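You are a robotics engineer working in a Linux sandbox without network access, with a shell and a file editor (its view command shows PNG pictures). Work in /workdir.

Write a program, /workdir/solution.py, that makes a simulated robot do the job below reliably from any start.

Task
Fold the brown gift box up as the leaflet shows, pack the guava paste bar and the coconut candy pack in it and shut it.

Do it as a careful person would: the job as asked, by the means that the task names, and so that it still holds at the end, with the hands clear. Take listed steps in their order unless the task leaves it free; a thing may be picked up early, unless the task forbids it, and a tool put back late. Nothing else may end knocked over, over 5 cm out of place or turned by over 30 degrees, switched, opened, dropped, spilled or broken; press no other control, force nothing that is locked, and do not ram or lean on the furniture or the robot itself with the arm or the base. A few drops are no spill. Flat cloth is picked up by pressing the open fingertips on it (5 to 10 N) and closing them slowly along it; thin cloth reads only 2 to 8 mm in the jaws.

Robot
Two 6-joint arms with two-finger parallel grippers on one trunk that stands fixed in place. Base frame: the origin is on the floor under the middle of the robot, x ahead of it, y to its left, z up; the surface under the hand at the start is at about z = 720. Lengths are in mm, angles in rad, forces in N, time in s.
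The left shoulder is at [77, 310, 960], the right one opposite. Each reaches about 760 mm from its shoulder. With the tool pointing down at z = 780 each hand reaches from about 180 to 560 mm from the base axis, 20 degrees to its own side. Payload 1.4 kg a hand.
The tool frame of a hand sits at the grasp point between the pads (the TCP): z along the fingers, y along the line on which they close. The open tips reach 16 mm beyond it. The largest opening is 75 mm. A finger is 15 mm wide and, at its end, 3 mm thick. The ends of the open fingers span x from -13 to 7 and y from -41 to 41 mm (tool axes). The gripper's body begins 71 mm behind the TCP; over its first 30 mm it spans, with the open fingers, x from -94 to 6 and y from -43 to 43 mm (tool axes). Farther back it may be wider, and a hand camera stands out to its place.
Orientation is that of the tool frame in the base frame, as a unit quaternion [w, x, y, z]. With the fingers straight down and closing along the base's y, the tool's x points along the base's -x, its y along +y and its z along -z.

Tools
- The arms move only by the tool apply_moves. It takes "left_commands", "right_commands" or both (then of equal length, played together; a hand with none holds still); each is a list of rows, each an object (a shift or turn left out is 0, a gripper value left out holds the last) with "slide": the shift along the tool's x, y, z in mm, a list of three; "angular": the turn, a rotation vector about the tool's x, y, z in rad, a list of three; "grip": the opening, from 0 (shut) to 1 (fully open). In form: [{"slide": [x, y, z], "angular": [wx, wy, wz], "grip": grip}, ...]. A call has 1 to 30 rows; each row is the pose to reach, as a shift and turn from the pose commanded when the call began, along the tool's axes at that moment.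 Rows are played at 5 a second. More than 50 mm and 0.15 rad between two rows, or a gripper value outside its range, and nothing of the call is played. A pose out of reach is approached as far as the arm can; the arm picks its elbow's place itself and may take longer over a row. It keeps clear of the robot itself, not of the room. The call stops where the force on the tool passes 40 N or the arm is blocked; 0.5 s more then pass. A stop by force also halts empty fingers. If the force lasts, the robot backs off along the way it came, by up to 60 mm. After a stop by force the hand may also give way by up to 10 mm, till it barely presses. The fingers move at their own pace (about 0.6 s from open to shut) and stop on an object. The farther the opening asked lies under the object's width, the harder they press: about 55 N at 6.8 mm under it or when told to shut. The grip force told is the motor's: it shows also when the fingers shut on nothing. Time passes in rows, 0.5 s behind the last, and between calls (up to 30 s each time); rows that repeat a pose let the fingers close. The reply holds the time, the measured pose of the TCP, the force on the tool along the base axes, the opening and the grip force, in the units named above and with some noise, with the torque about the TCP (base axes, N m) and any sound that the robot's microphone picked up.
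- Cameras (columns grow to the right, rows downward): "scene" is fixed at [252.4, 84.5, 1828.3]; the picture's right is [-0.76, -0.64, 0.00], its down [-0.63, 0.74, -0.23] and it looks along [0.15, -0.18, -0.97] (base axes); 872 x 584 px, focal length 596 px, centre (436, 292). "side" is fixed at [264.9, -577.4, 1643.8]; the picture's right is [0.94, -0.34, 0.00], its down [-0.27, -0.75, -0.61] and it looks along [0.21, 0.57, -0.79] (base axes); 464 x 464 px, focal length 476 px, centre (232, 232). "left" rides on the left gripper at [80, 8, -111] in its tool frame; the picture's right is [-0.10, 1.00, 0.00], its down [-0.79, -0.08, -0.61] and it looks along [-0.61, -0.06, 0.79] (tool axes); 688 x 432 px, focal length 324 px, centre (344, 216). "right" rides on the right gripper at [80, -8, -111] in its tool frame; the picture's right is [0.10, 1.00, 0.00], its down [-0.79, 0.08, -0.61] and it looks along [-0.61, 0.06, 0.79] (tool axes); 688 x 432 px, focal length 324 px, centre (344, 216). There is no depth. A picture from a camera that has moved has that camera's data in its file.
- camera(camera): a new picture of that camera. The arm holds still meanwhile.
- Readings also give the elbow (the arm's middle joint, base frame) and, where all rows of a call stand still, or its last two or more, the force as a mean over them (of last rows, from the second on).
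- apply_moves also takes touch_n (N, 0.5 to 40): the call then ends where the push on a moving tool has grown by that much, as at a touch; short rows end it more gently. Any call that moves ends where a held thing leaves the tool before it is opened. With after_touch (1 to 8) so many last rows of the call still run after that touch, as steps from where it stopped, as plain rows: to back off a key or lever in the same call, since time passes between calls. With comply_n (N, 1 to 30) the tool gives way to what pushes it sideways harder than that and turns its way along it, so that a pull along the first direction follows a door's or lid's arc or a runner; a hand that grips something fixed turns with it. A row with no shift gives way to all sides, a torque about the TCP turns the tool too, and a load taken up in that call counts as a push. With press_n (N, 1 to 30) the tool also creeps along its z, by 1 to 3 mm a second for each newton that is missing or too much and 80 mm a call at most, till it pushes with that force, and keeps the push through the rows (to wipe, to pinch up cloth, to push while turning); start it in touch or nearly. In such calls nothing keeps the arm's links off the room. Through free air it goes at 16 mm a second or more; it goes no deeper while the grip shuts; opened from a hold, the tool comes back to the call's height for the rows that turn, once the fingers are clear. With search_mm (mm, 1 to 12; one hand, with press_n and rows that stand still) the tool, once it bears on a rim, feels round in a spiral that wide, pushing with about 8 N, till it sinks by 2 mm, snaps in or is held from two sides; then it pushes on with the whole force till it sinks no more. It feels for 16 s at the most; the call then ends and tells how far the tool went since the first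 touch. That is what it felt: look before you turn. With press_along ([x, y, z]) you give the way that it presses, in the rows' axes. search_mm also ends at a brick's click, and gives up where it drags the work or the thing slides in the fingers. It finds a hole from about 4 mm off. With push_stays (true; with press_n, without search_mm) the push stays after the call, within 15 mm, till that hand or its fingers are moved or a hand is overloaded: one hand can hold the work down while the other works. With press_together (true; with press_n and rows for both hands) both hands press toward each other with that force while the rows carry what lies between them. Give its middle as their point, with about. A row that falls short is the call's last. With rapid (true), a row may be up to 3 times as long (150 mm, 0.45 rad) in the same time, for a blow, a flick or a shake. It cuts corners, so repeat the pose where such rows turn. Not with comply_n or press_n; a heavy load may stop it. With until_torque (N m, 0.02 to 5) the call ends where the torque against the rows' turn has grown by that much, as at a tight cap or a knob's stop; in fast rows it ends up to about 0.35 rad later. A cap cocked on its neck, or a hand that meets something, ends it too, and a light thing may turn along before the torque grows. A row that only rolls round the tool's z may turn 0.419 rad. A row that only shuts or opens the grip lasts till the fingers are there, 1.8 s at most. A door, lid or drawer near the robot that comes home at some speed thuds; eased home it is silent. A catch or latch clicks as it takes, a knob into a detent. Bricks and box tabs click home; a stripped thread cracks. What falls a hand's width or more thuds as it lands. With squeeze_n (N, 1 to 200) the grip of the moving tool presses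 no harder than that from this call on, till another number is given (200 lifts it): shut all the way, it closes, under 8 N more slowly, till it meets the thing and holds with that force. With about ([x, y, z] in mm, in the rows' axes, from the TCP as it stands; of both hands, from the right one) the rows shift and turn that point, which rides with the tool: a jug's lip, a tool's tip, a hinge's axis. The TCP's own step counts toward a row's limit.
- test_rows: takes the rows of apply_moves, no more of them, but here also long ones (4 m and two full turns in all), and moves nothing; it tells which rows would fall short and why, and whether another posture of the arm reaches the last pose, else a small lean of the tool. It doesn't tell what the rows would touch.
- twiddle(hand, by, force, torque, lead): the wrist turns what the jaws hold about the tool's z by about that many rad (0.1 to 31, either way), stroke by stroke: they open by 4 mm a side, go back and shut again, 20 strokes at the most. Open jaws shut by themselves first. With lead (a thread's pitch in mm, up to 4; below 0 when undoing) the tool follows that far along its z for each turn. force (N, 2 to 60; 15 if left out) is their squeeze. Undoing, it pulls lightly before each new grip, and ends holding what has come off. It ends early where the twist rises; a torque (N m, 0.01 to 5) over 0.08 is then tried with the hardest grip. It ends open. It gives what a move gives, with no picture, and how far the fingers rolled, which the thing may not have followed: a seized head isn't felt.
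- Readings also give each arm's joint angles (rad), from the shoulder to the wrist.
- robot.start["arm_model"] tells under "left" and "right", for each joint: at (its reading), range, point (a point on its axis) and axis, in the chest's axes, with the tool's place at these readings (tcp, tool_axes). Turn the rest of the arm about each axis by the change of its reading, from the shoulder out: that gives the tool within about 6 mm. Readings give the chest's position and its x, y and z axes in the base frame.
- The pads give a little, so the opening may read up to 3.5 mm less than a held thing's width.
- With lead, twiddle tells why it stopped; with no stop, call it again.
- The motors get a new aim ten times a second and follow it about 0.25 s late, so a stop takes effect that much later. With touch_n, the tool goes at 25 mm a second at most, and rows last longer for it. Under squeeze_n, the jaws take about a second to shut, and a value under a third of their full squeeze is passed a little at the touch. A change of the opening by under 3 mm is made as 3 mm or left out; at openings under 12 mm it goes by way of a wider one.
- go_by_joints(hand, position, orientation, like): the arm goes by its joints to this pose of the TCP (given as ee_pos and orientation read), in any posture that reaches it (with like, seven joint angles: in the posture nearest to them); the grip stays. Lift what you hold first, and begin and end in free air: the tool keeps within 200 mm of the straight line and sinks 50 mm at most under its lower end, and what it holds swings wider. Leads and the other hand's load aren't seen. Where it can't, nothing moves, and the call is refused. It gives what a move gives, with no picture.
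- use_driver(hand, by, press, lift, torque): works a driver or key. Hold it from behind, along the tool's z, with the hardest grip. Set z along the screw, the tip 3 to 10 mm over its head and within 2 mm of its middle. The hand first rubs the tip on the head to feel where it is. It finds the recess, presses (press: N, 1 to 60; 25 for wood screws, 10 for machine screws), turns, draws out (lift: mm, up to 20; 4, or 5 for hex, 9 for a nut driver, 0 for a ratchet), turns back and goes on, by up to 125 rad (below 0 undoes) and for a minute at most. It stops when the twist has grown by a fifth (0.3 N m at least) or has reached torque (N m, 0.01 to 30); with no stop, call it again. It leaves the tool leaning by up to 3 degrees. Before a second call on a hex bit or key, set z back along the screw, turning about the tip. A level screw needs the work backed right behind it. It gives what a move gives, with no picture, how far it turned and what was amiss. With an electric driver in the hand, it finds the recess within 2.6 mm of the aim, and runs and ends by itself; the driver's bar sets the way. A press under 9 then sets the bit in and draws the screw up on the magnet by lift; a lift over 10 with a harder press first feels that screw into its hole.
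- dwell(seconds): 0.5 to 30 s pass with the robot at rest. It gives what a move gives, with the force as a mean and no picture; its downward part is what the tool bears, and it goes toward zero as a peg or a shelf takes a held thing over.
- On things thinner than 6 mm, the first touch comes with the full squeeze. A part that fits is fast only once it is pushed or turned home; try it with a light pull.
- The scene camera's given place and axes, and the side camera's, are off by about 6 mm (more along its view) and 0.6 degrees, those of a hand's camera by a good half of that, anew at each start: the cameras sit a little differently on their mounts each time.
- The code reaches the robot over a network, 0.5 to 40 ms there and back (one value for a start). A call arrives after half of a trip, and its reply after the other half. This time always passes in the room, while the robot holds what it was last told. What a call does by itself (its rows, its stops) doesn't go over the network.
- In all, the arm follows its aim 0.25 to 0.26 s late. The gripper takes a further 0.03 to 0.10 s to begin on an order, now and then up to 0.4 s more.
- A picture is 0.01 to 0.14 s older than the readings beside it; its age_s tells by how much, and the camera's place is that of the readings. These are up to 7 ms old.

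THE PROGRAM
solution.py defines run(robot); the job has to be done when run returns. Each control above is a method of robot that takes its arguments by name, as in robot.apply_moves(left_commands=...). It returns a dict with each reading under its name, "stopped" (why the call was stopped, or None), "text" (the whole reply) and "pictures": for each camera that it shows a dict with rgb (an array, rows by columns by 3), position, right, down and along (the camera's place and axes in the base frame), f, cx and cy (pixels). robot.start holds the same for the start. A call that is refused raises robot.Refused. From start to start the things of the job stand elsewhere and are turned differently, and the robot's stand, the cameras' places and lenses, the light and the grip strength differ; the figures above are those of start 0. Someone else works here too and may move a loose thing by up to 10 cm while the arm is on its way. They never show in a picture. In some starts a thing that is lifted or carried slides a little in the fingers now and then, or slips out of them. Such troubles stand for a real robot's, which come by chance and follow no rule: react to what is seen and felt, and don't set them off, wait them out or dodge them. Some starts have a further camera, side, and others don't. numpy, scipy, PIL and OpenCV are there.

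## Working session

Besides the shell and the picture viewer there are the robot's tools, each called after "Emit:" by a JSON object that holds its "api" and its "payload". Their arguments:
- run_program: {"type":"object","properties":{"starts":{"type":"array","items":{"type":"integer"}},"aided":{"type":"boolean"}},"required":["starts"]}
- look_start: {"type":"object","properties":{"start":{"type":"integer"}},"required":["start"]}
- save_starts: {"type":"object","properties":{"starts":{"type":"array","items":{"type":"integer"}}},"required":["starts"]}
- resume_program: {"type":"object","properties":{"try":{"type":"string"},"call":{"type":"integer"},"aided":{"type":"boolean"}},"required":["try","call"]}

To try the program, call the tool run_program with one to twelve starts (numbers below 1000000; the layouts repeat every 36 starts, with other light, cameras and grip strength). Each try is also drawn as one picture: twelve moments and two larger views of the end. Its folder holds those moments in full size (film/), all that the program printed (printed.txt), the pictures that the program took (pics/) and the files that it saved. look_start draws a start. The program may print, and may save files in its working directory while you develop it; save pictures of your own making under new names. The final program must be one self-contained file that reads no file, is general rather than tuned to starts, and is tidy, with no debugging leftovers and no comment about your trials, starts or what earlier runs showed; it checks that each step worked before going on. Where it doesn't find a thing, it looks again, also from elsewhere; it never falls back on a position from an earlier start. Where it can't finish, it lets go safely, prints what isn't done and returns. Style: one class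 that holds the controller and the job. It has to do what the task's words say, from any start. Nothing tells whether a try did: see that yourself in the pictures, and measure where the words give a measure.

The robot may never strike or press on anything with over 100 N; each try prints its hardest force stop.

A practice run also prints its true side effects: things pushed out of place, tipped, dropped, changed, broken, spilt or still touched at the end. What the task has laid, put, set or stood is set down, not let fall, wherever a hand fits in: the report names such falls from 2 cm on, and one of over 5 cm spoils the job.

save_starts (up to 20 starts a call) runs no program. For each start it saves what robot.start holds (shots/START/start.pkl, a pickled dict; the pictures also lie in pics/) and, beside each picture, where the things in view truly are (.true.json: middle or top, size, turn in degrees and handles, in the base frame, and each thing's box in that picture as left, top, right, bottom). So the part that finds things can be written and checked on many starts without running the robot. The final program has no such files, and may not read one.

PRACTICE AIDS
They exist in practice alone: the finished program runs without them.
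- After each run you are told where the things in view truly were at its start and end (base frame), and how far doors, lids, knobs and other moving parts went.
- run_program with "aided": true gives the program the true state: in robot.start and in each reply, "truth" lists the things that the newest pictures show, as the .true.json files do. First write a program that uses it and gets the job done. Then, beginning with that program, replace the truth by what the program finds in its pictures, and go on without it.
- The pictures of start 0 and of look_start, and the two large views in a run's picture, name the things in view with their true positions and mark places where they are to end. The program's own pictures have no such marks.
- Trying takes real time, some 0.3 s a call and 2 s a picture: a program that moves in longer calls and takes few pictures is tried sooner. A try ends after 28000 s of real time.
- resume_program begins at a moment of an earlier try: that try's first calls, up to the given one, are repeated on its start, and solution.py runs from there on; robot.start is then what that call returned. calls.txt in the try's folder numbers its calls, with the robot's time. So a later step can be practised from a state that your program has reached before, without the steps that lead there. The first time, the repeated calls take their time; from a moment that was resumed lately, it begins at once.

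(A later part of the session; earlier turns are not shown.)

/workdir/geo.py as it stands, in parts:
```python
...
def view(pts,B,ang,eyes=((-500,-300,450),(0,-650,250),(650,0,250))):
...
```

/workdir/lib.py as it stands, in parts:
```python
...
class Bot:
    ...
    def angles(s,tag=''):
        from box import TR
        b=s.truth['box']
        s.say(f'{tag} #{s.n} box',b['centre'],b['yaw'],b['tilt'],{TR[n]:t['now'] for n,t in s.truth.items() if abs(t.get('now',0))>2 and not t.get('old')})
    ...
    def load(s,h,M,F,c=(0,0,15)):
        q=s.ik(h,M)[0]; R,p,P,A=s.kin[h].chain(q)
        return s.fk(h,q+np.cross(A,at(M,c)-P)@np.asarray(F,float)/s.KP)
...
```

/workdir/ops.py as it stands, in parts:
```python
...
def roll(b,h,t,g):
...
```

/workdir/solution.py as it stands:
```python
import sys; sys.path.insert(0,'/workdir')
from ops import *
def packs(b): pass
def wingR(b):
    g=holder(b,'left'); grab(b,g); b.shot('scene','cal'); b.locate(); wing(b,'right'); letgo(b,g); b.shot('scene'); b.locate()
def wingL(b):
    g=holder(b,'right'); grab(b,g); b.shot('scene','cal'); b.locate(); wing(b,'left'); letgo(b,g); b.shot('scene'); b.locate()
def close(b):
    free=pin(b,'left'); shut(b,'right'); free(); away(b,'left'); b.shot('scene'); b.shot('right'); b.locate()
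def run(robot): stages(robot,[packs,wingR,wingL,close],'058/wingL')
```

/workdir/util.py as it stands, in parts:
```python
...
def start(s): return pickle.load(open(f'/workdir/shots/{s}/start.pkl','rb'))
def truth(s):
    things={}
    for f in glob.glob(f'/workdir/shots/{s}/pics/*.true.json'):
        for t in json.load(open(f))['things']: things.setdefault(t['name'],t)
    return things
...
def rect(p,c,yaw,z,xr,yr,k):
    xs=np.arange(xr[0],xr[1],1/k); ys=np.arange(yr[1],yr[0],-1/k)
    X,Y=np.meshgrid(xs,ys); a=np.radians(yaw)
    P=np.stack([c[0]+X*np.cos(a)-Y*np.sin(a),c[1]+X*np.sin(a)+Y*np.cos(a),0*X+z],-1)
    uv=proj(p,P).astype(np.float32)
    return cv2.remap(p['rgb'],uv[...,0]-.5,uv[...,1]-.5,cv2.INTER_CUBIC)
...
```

View /workdir/v/a.png

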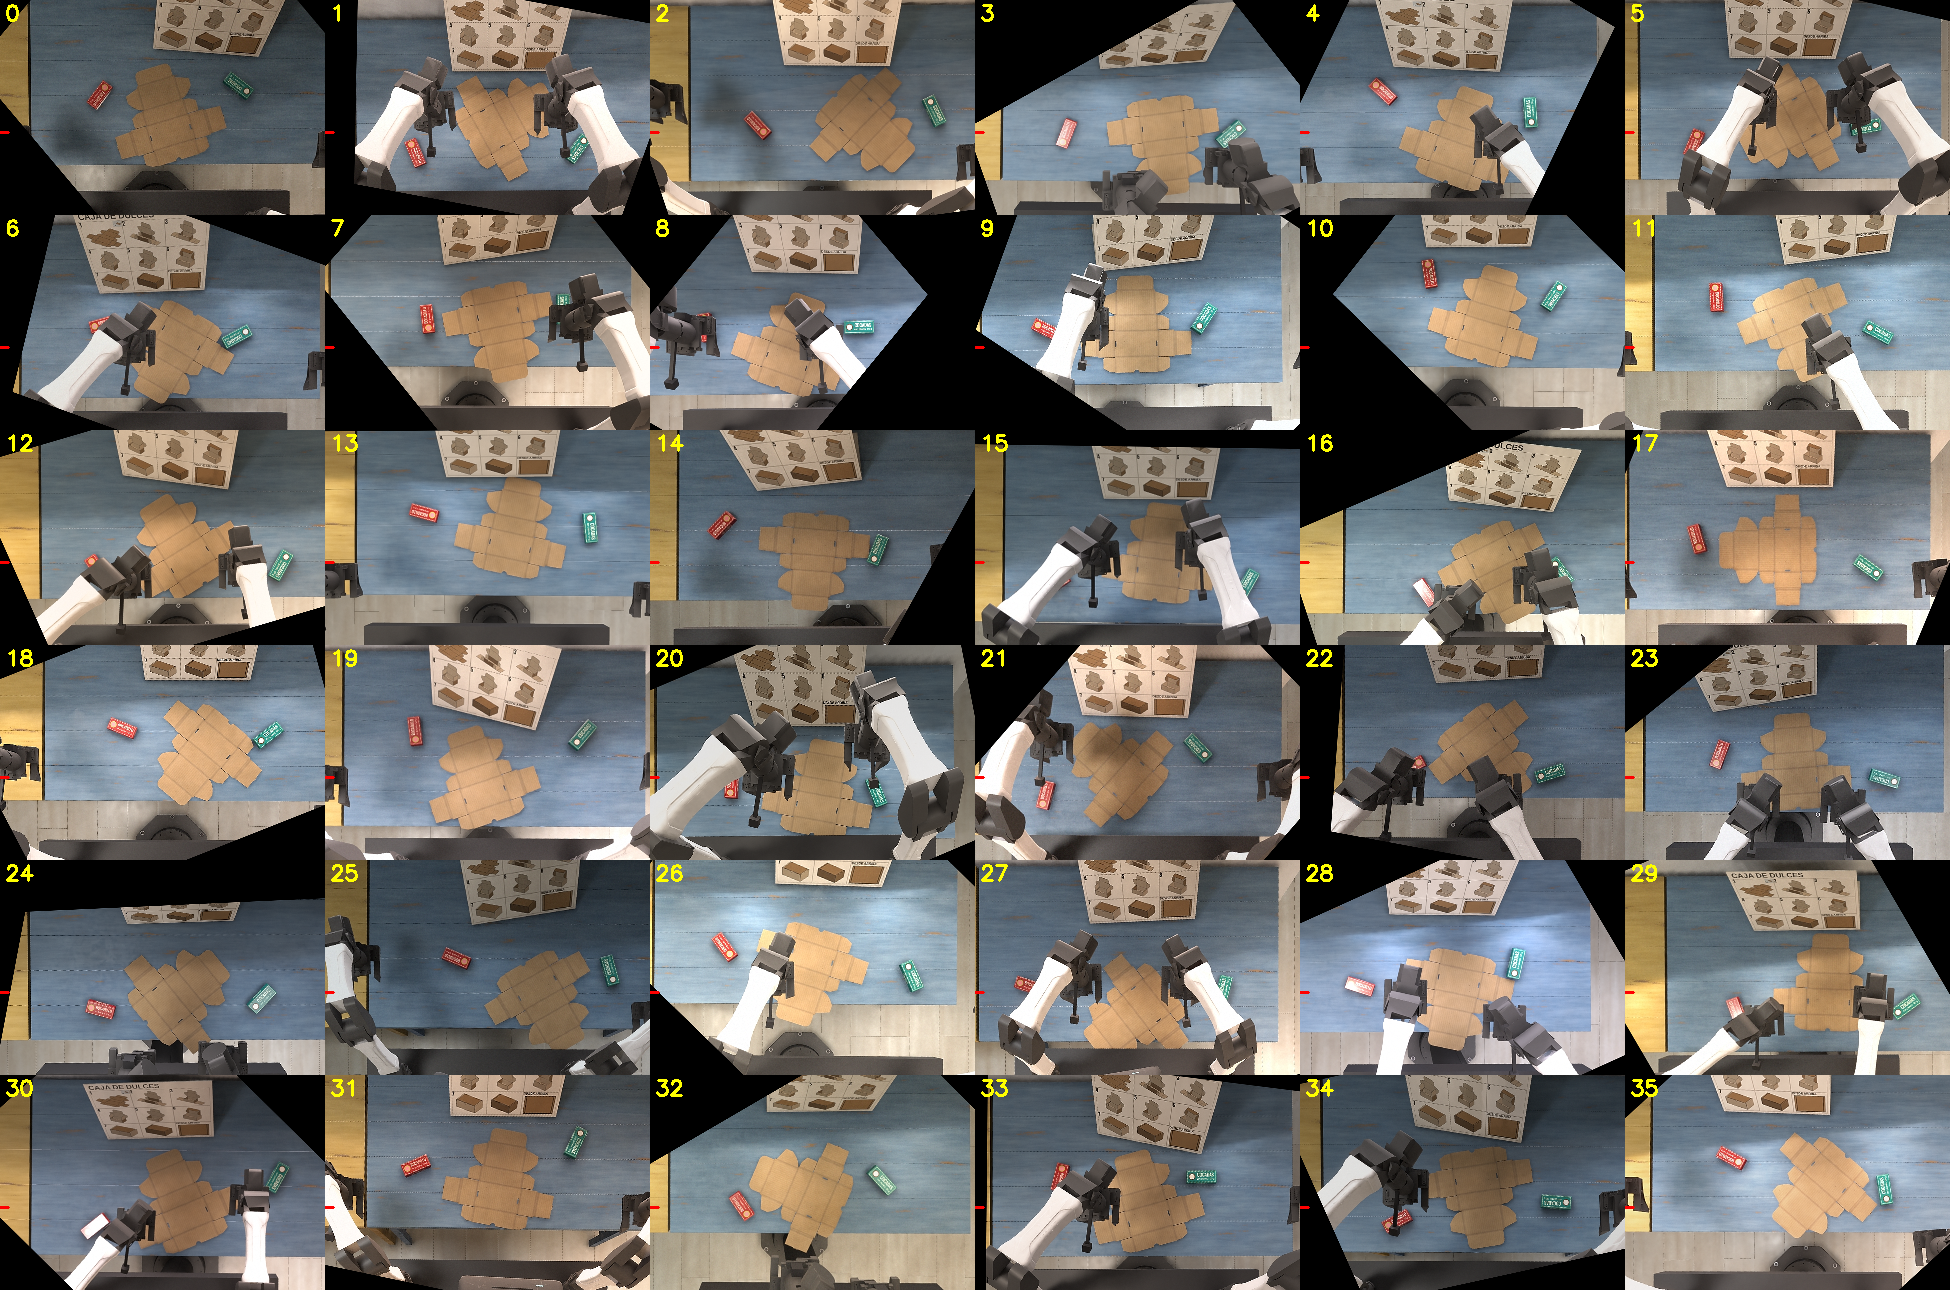

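```bash
cd /workdir; cat > t.py <<'E'
from util import *; from box import *
np.set_printoptions(precision=2,suppress=True,linewidth=200)
def chroma(rgb):
    l=np.log(rgb.astype(np.float32)+8); return np.stack([l[...,0]-l[...,2],l[...,1]-(l[...,0]+l[...,2])/2,l.mean(-1)],-1)
rows=[]
for s in range(36):
    S=start(s); t=truth(s); p=S['pictures']['scene']; b=t['brown gift box']
    def med(c,yaw,z,a,bb): 
        v=chroma(rect(p,c,yaw,z,(-a,a),(-bb,bb),.5)).reshape(-1,3); return np.median(v,0)
    g,c=t['guava paste bar'],t['coconut candy pack']
    C=chroma(rect(p,(480,0),0,720,(-130,130),(-420,420),.3)).reshape(-1,3); blue=C[C[:,0]<-.12]
    L=t.get('leaflet',{}); 
    print(s,'card',med(b['centre'],b['yaw'],723,80,50),'blue',np.percentile(blue[:,0],[10,50,90]),np.median(blue[:,1:],0),'g',med(g['centre'],g['yaw'],740,50,20),'c',med(c['centre'],c['yaw'],738,50,20),L.get('centre'),L.get('yaw'))
E
python3 t.py; cat runs/016_start15/solution.py | tail -25; python3 -c "
import pickle,numpy as np
np.set_printoptions(precision=3,suppress=True)
print(pickle.load(open('v/cal15.pkl','rb')))"
```

```text
0 card [0.61 0.05 4.69] blue [-0.22 -0.18 -0.14] [0.03 4.51] g [ 0.84 -0.27  4.39] c [-0.26  0.3   4.08] None None
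1 card [0.59 0.04 4.98] blue [-0.23 -0.18 -0.14] [0.   4.98] g [ 0.98 -0.36  4.67] c [-0.17  0.18  4.73] None None
2 card [0.59 0.04 4.76] blue [-0.23 -0.19 -0.14] [0.01 4.7 ] g [ 0.78 -0.24  4.67] c [-0.1   0.2   4.72] None None
3 card [0.51 0.05 5.03] blue [-0.28 -0.24 -0.2 ] [0.02 5.01] g [ 0.35 -0.13  5.26] c [-0.18  0.18  5.01] None None
4 card [0.49 0.04 5.05] blue [-0.29 -0.25 -0.22] [0.01 5.  ] g [ 0.65 -0.23  4.93] c [-0.32  0.22  4.8 ] None None
5 card [0.6  0.05 4.78] blue [-0.26 -0.22 -0.18] [0.02 4.89] g [ 0.55 -0.14  4.6 ] c [-0.14  0.16  4.57] None None
6 card [0.54 0.04 4.88] blue [-0.3  -0.25 -0.19] [0.01 4.9 ] g [ 0.17 -0.05  4.86] c [-0.3   0.17  4.83] None None
7 card [0.63 0.05 4.88] blue [-0.18 -0.15 -0.13] [0.01 4.93] g [ 0.82 -0.22  4.63] c [ 0.2 -0.   4. ] None None
8 card [0.5  0.03 5.06] blue [-0.33 -0.27 -0.21] [-0.    4.99] g [ 0.11 -0.04  4.12] c [-0.35  0.23  4.91] None None
9 card [0.47 0.05 5.1 ] blue [-0.35 -0.3  -0.25] [0.02 5.13] g [ 0.54 -0.17  5.03] c [-0.38  0.25  5.04] None None
10 card [0.53 0.05 5.12] blue [-0.28 -0.25 -0.22] [0.02 5.03] g [ 0.76 -0.26  4.53] c [-0.33  0.25  4.96] None None
11 card [0.5  0.06 5.22] blue [-0.28 -0.24 -0.21] [0.03 5.13] g [ 0.85 -0.27  4.9 ] c [-0.48  0.36  4.85] None None
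12 card [0.65 0.06 4.97] blue [-0.18 -0.15 -0.13] [0.03 4.97] g [ 0.22 -0.    4.55] c [-0.14  0.23  4.96] None None
13 card [0.52 0.04 5.03] blue [-0.31 -0.25 -0.21] [0.02 4.98] g [ 0.56 -0.17  4.77] c [-0.32  0.25  5.02] None None
14 card [0.55 0.04 4.75] blue [-0.26 -0.22 -0.18] [0.02 4.65] g [ 0.81 -0.26  4.53] c [-0.27  0.3   4.42] None None
15 card [0.46 0.04 4.87] blue [-0.36 -0.26 -0.21] [0.02 4.66] g [ 0.06 -0.02  4.99] c [-0.13  0.13  5.23] None None
16 card [0.54 0.07 5.01] blue [-0.26 -0.23 -0.2 ] [0.04 4.92] g [ 0.08 -0.01  5.48] c [-0.16  0.16  4.81] None None
17 card [0.62 0.04 5.08] blue [-0.21 -0.15 -0.13] [0.   4.93] g [ 0.92 -0.27  4.67] c [-0.18  0.25  5.  ] None None
18 card [0.54 0.04 5.18] blue [-0.24 -0.2  -0.17] [0.01 5.12] g [ 0.75 -0.25  4.97] c [-0.38  0.28  4.87] None None
19 card [0.49 0.02 5.2 ] blue [-0.27 -0.23 -0.19] [-0.01  4.91] g [ 0.63 -0.23  4.76] c [-0.08  0.12  4.82] None None
20 card [0.52 0.06 4.98] blue [-0.3  -0.25 -0.19] [0.03 4.85] g [0.18 0.01 5.01] c [-0.2   0.18  4.59] None None
21 card [0.6  0.03 4.75] blue [-0.24 -0.2  -0.16] [-0.    4.73] g [ 0.58 -0.21  5.  ] c [-0.18  0.21  4.58] None None
22 card [0.53 0.03 4.78] blue [-0.31 -0.27 -0.22] [0.   4.68] g [ 0.17 -0.04  3.74] c [-0.28  0.24  4.23] None None
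23 card [0.45 0.03 4.81] blue [-0.37 -0.32 -0.27] [0.01 4.89] g [ 0.45 -0.18  4.94] c [-0.28  0.17  5.  ] None None
24 card [0.48 0.03 4.85] blue [-0.31 -0.25 -0.21] [0.   4.72] g [ 0.61 -0.25  4.91] c [-0.15  0.11  5.07] None None
25 card [0.48 0.05 4.67] blue [-0.36 -0.33 -0.28] [0.02 4.52] g [ 0.89 -0.31  4.35] c [-0.39  0.29  4.39] None None
26 card [0.53 0.06 5.3 ] blue [-0.23 -0.19 -0.15] [0.03 5.26] g [ 0.81 -0.23  4.98] c [-0.31  0.29  4.99] None None
27 card [0.62 0.04 5.  ] blue [-0.27 -0.22 -0.17] [0.01 4.78] g [ 0.48 -0.1   5.11] c [-0.16  0.17  5.24] None None
28 card [0.42 0.01 5.16] blue [-0.37 -0.33 -0.28] [-0.02  5.24] g [ 0.11 -0.05  5.27] c [-0.41  0.19  5.26] None None
29 card [0.63 0.07 4.95] blue [-0.23 -0.19 -0.16] [0.03 4.95] g [ 0.22 -0.02  5.21] c [-0.16  0.24  5.01] None None
30 card [0.58 0.01 4.72] blue [-0.24 -0.22 -0.19] [-0.02  4.77] g [0.   0.   5.57] c [-0.16  0.2   4.6 ] None None
31 card [0.61 0.04 4.9 ] blue [-0.19 -0.16 -0.13] [0.   4.84] g [ 0.87 -0.34  4.45] c [-0.18  0.24  4.49] None None
32 card [0.6  0.07 5.01] blue [-0.2  -0.16 -0.13] [0.04 4.98] g [ 0.71 -0.22  4.9 ] c [-0.08  0.19  5.09] None None
33 card [0.56 0.03 4.79] blue [-0.29 -0.24 -0.18] [0.01 4.78] g [ 0.77 -0.26  4.63] c [-0.31  0.29  4.61] None None
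34 card [0.51 0.04 4.53] blue [-0.33 -0.28 -0.23] [0.01 4.61] g [ 0.21 -0.08  4.29] c [-0.3   0.21  4.39] None None
35 card [0.53 0.03 5.18] blue [-0.23 -0.2  -0.17] [0.   5.17] g [ 0.48 -0.18  5.05] c [-0.31  0.21  5.01] None None
    Qs=pickle.load(open('/workdir/v/calq.pkl','rb'))
    for h in('left','right'):
        home=b.q[h].copy()
        for q in Qs[h]:
            b.travel(h,q); b.shot(h,'cal')
        M=b.cmd[h].copy(); M[2,3]+=60; b.move(h,M); b.travel(h,home)
    b.save()
    b.move('left',P((-200,0,120),0,30),v=40)
    b.shot('scene'); b.locate()
    def st(t,h='right'):
        Hi=np.linalg.inv(b.H('front',0)); w=b.last[h+'_width']; M=Hi@b.pose[h]
        b.say(t,at(M,(0,-w/2,15)),at(M,(0,w/2,15)),'F',Hi[:3,:3]@b.last[h+'_ft_force'],'w',w,'g',b.last[h+'_grasp_force'],'ang',b.truth['front wall']['now'])
    def Q(z,phi,w=75,F=0,share=0,d=8,g=None): return b.load('right',pinch(b.H('front',0),-30,d,z,phi,w,3+max(phi,0)*.4,1),(0,0,-F),(0,-w/2+share*w,15)),g or w
    b.move('right',Q(60,-3)[0],Q(20,-3)[0],grip=1,v=30,hold=2); st('a'); b.look('right'); st('a')
    b.keys('right',[Q(10,-2.5),(*Q(2,-2.5),4)],v=5); st('a'); b.keys('right',[(*Q(2,-2.5,F=14,share=.3),5)]); st('b')
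    b.keys('right',[(*Q(2,-2.5,69,14,.25),3)]); st('c')
    b.keys('right',[(*Q(2,-2.5,68,17,.15,g=45),8)],squeeze_n=6); st('d')
    for p in(0,5,10,15,20,25,30,40,50):
        w=b.last['right_width']; b.keys('right',[(*Q(2,p,w,18,0,d=w-61,g=45),3)]); st(f'p{p}')
    b.shot('left')
    b.keys('right',[(b.cmd['right'],75,3)],squeeze_n=200); st('open')
    b.move('right',Q(2,50)[0],Q(40,45)[0],Q(70,20)[0],v=15); b.angles('free')
    b.take(robot.dwell(seconds=10)); b.angles('later')
    b.shot('left'); b.locate()
    b.save()
{'left': (array([-0.737, -0.592,  0.451,  0.468, -2.587,  3.939]), array([[ 1.   ,  0.002, -0.012, 20.375],
       [-0.002,  1.   , -0.009, 10.294],
       [ 0.012,  0.009,  1.   , -4.653],
       [ 0.   ,  0.   ,  0.   ,  1.   ]]), array([-0.022, -0.045, -0.466])), 'right': (array([-0.173, -0.589, -0.337,  2.367, -0.773,  1.375]), array([[ 1.   , -0.002, -0.014, 24.806],
       [ 0.002,  1.   ,  0.005, -6.088],
       [ 0.014, -0.005,  1.   , -7.437],
       [ 0.   ,  0.   ,  0.   ,  1.   ]]), array([-0.407, -0.176, -0.345]))}
```

```bash
cd /workdir; mkdir -p old src; cp *.py old/; cat > src/a_head.py <<'E'
"""Folds the roll-end gift box, packs the two sweets in it and shuts it.

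Box frame: origin under the middle of the floor, x along the box toward its right side wall,
y toward the lid, z up. Lengths are in mm, forces in N, and angles in degrees unless they
are joint angles.
"""
import cv2
import numpy as np
from scipy.optimize import minimize

TABLE = 720.0
HANDS = ('left', 'right')
SIGN = {'left': -1, 'right': 1}
OTHER = {'left': 'right', 'right': 'left'}
TIP = np.array([0.0, 0.0, 15.0])
OPEN = 75.0
TRUNK = 175.0

JOINTS = [0, 1, 3, 4, 5, 6]
LOWER = np.array([-2.5, -1.45, 0.42, -1.5, 0.1, -2.0])
UPPER = np.array([2.9, 2.0, 2.95, 1.5, 3.04, 2.0])
STIFFNESS = np.array([80, 80, 80, 10, 10, 10]) * 1000.0
LINK_WEIGHT = np.array([0, 1.47, 0.98, 0.47, 0.4, 0.7]) * 9.81
SAG = np.radians([0, 0.05, 0.19, 0.6, 0.5, 0]) / 1000
POSTURES = ([0, 0.8, 1.2, 0.9, 1.57, 0], [0, 0.6, 2.0, -0.3, 1.57, 0])

# Balls (x, y, z, radius) that enclose the gripper's body and camera, and one finger.
HAND_BALLS = np.array(
    [(x, y, -70, 14) for x in (-82, -56, -31, -6) for y in (-30, 0, 30)]
    + [(-44, 0, z, 33) for z in (-105, -135, -166)]
    + [(-90, 0, -166, 40), (10, 0, -120, 12), (35, 0, -120, 12), (58, 0, -120, 12),
       (83, 0, -119, 24)], float)
FINGER_BALLS = np.array(
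    [(0, 1, 11, 4), (-2, 2, 3, 6), (-12, 2, -4, 7), (-2, 3, -8, 7), (-24, 3, -16, 8),
     (-6, 4, -22, 9), (-38, 4, -28, 9), (-20, 5, -32, 10), (-6, 8, -44, 11), (-32, 8, -46, 12),
     (-58, 8, -46, 12)], float)

PACKS = {'guava paste bar': (110.0, 48.0, 20.0), 'coconut candy pack': (118.0, 50.0, 18.0)}


def box_panels():
    """name -> (parent, a point of its crease, direction away from it, outline), all laid flat."""
    panels = {
        'floor': (None, (0, 0), (0, 1), [(-88, -51.5), (88, -51.5), (88, 51.5), (-88, 51.5)]),
        'front': ('floor', (0, -51.5), (0, -1), [(-85, -51.5), (-85, -114), (85, -114), (85, -51.5)]),
        'back': ('floor', (0, 51.5), (0, 1), [(85, 51.5), (85, 114.5), (-85, 114.5), (-85, 51.5)]),
        'lid': ('back', (0, 114.5), (0, 1),
                [(76.5, 114.5), (76.5, 213.5), (-76.5, 213.5), (-76.5, 114.5)]),
        'tuck': ('lid', (0, 213.5), (0, 1),
                 [(72.5, 213.5), (72.5, 252), (69, 263), (62, 269.5), (54, 271.5), (-54, 271.5),
                  (-62, 269.5), (-69, 263), (-72.5, 252), (-72.5, 213.5)])}
    sides = {
        'outer': ('floor', 88, [(88, -52.7), (151, -52.7), (151, 52.7), (88, 52.7)]),
        'strip': ('outer', 151, [(151, -48.5), (158, -48.5), (158, 48.5), (151, 48.5)]),
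        'inner': ('strip', 158, [(158, -48.3), (217.5, -45.3), (217.5, 45.3), (158, 48.3)]),
        'front ear': ('front', 85, [(85, -111.7), (106, -110.7), (131.5, -96), (131.5, -58),
                                    (128, -54.5), (85, -54.5)]),
        'back ear': ('back', 85, [(85, 54.5), (128, 54.5), (131.5, 58), (131.5, 96), (106, 110.7),
                                  (85, 111.7)]),
        'wing': ('lid', 76.5, [(76.5, 116.7), (90, 120.5), (104, 129.7), (117.7, 143.3),
                               (130, 159.5), (130, 188), (76.5, 206.7)])}
    for name, (parent, crease, outline) in sides.items():
        for side, s in SIGN.items():
            panels[f'{side} {name}'] = (f'{side} {parent}' if parent in sides else parent,
                                        (s * crease, 0), (s, 0), [(s * x, y) for x, y in outline][::s])
    return panels


def make_shape(panels, thickness):
    """Adds to the panels what the fitting needs: points along their edges and their half-planes."""
    names = list(panels)
    owner, points, normals = [], [], []
    planes = np.zeros((len(names), 10, 3))
    moves = np.eye(len(names), dtype=bool)
    for k, (parent, _, _, outline) in enumerate(panels.values()):
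        if parent:
            moves[k] |= moves[names.index(parent)]
        corners = np.array(outline, float)
        for j, (a, b) in enumerate(zip(corners, np.roll(corners, -1, 0))):
            normal = unit([b[1] - a[1], a[0] - b[0]])
            planes[k, j] = *normal, -normal @ a
            count = max(1, int(norm(b - a) / 5))
            for i in range(count):
                owner.append(k)
                points.append((*(a + (i + 0.5) / count * (b - a)), 0))
                normals.append((*normal, 0))
    return dict(panels=panels, names=names, half=thickness / 2, planes=planes, moves=moves,
                owner=np.array(owner), points=np.array(points), normals=np.array(normals))


def norm(v):
    return np.linalg.norm(v, axis=-1)


def unit(v):
    v = np.asarray(v, float)
    return v / (norm(v)[..., None] + 1e-12)


def cross(a, b):
    a, b = np.asarray(a, float), np.asarray(b, float)
    return a[..., [1, 2, 0]] * b[..., [2, 0, 1]] - a[..., [2, 0, 1]] * b[..., [1, 2, 0]]


def wrap(angle):
    return (angle + 180) % 360 - 180


def cos_sin(angle):
    return np.array([np.cos(np.radians(angle)), np.sin(np.radians(angle))])


def turn(vector):
    return cv2.Rodrigues(np.asarray(vector, float))[0]


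def turn_of(rotation):
    return cv2.Rodrigues(np.ascontiguousarray(rotation))[0].ravel()


def rx(angle):
    return turn((np.radians(angle), 0, 0))


def ry(angle):
    return turn((0, np.radians(angle), 0))


def rz(angle):
    return turn((0, 0, np.radians(angle)))


def frame(rotation, point, anchor=(0, 0, 0)):
    """The pose with this rotation that has its own point `anchor` at `point`."""
    pose = np.eye(4)
    pose[:3, :3] = rotation
    pose[:3, 3] = np.asarray(point, float) - rotation @ np.asarray(anchor, float)
    return pose


def twist(step, about):
    """A shift step[:3] with a turn step[3:] (rad) about a point."""
    return frame(turn(step[3:]), about + step[:3], about)


def on_table(x, y, yaw):
    return frame(rz(yaw), (x, y, TABLE))


def place_of(pose):
    return np.array([pose[0, 3], pose[1, 3], np.degrees(np.arctan2(pose[1, 0], pose[0, 0]))])


def at(pose, points):
    return np.asarray(points, float) @ pose[:3, :3].T + pose[:3, 3]


def inv(pose):
    return frame(pose[:3, :3].T, (0, 0, 0), pose[:3, 3])


def axes(z, y):
    z = unit(z)
    y = unit(y - z * (z @ y))
    return np.c_[cross(y, z), y, z]


def lean(azimuth, tilt, roll=0):
    """Fingers tilted from straight down toward an azimuth; unrolled, the camera is underneath."""
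    return rz(azimuth) @ ry(180 - tilt) @ rz(roll)


def finger(side, width):
    """The tip of the finger on the given side of the tool's y."""
    return TIP + (0, side * width / 2, 0)


def backed(pose, distance):
    return pose @ frame(np.eye(3), (0, 0, -distance))


def raised(pose, height):
    return frame(np.eye(3), (0, 0, height)) @ pose


def blend(a, b, t):
    rotation = turn(t * turn_of(b[:3, :3] @ a[:3, :3].T)) @ a[:3, :3]
    return frame(rotation, a[:3, 3] + t * (b[:3, 3] - a[:3, 3]))


def rows_between(a, b, step, angle=0.1):
    spin = norm(turn_of(b[:3, :3] @ a[:3, :3].T))
    return int(np.ceil(max(norm(b[:3, 3] - a[:3, 3]) / step, spin / angle, 1e-6)))


def project(view, points):
    local = at(inv(view['pose']), points)
    return view['centre'] + view['f'] * local[..., :2] / np.maximum(local[..., 2:], 5)


def sample(image, pixels):
    pixels = np.asarray(pixels, np.float32)
    return cv2.remap(image, pixels[..., 0], pixels[..., 1], cv2.INTER_LINEAR)


BOX = make_shape(box_panels(), 3.0)
SHAPES = {'box': BOX}
for _name, (_l, _w, _h) in PACKS.items():
    _outline = np.array([(-1, -1), (1, -1), (1, 1), (-1, 1)]) * (_l / 2, _w / 2)
    SHAPES[_name] = make_shape({'floor': (None, (0, 0), (0, 1), _outline)}, _h)

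# The map of the table: cell size, and x and y of each cell.
CELL = 4.0
MAP = np.stack(np.meshgrid(np.arange(40, 1000, CELL), np.arange(-760, 760, CELL), indexing='ij'), -1)


class GiftBoxJob:
    """The controller of both arms, the vision and the job."""

E
python3 - <<'E'
import sys; sys.path.insert(0,'/workdir')
exec(open('/workdir/src/a_head.py').read())
import lib
for a in((30,20,10),(100,63,-90)): print(np.abs(lean(*a)-lib.lean(*a)).max())
print(len(BOX['points']), turn_of(lean(0,0)@lean(180,0).T), turn_of(rz(.001)))
E
```

```text
1.1102230246251565e-16
2.220446049250313e-16
1028 [0.  0.  3.1] [0. 0. 0.]
```

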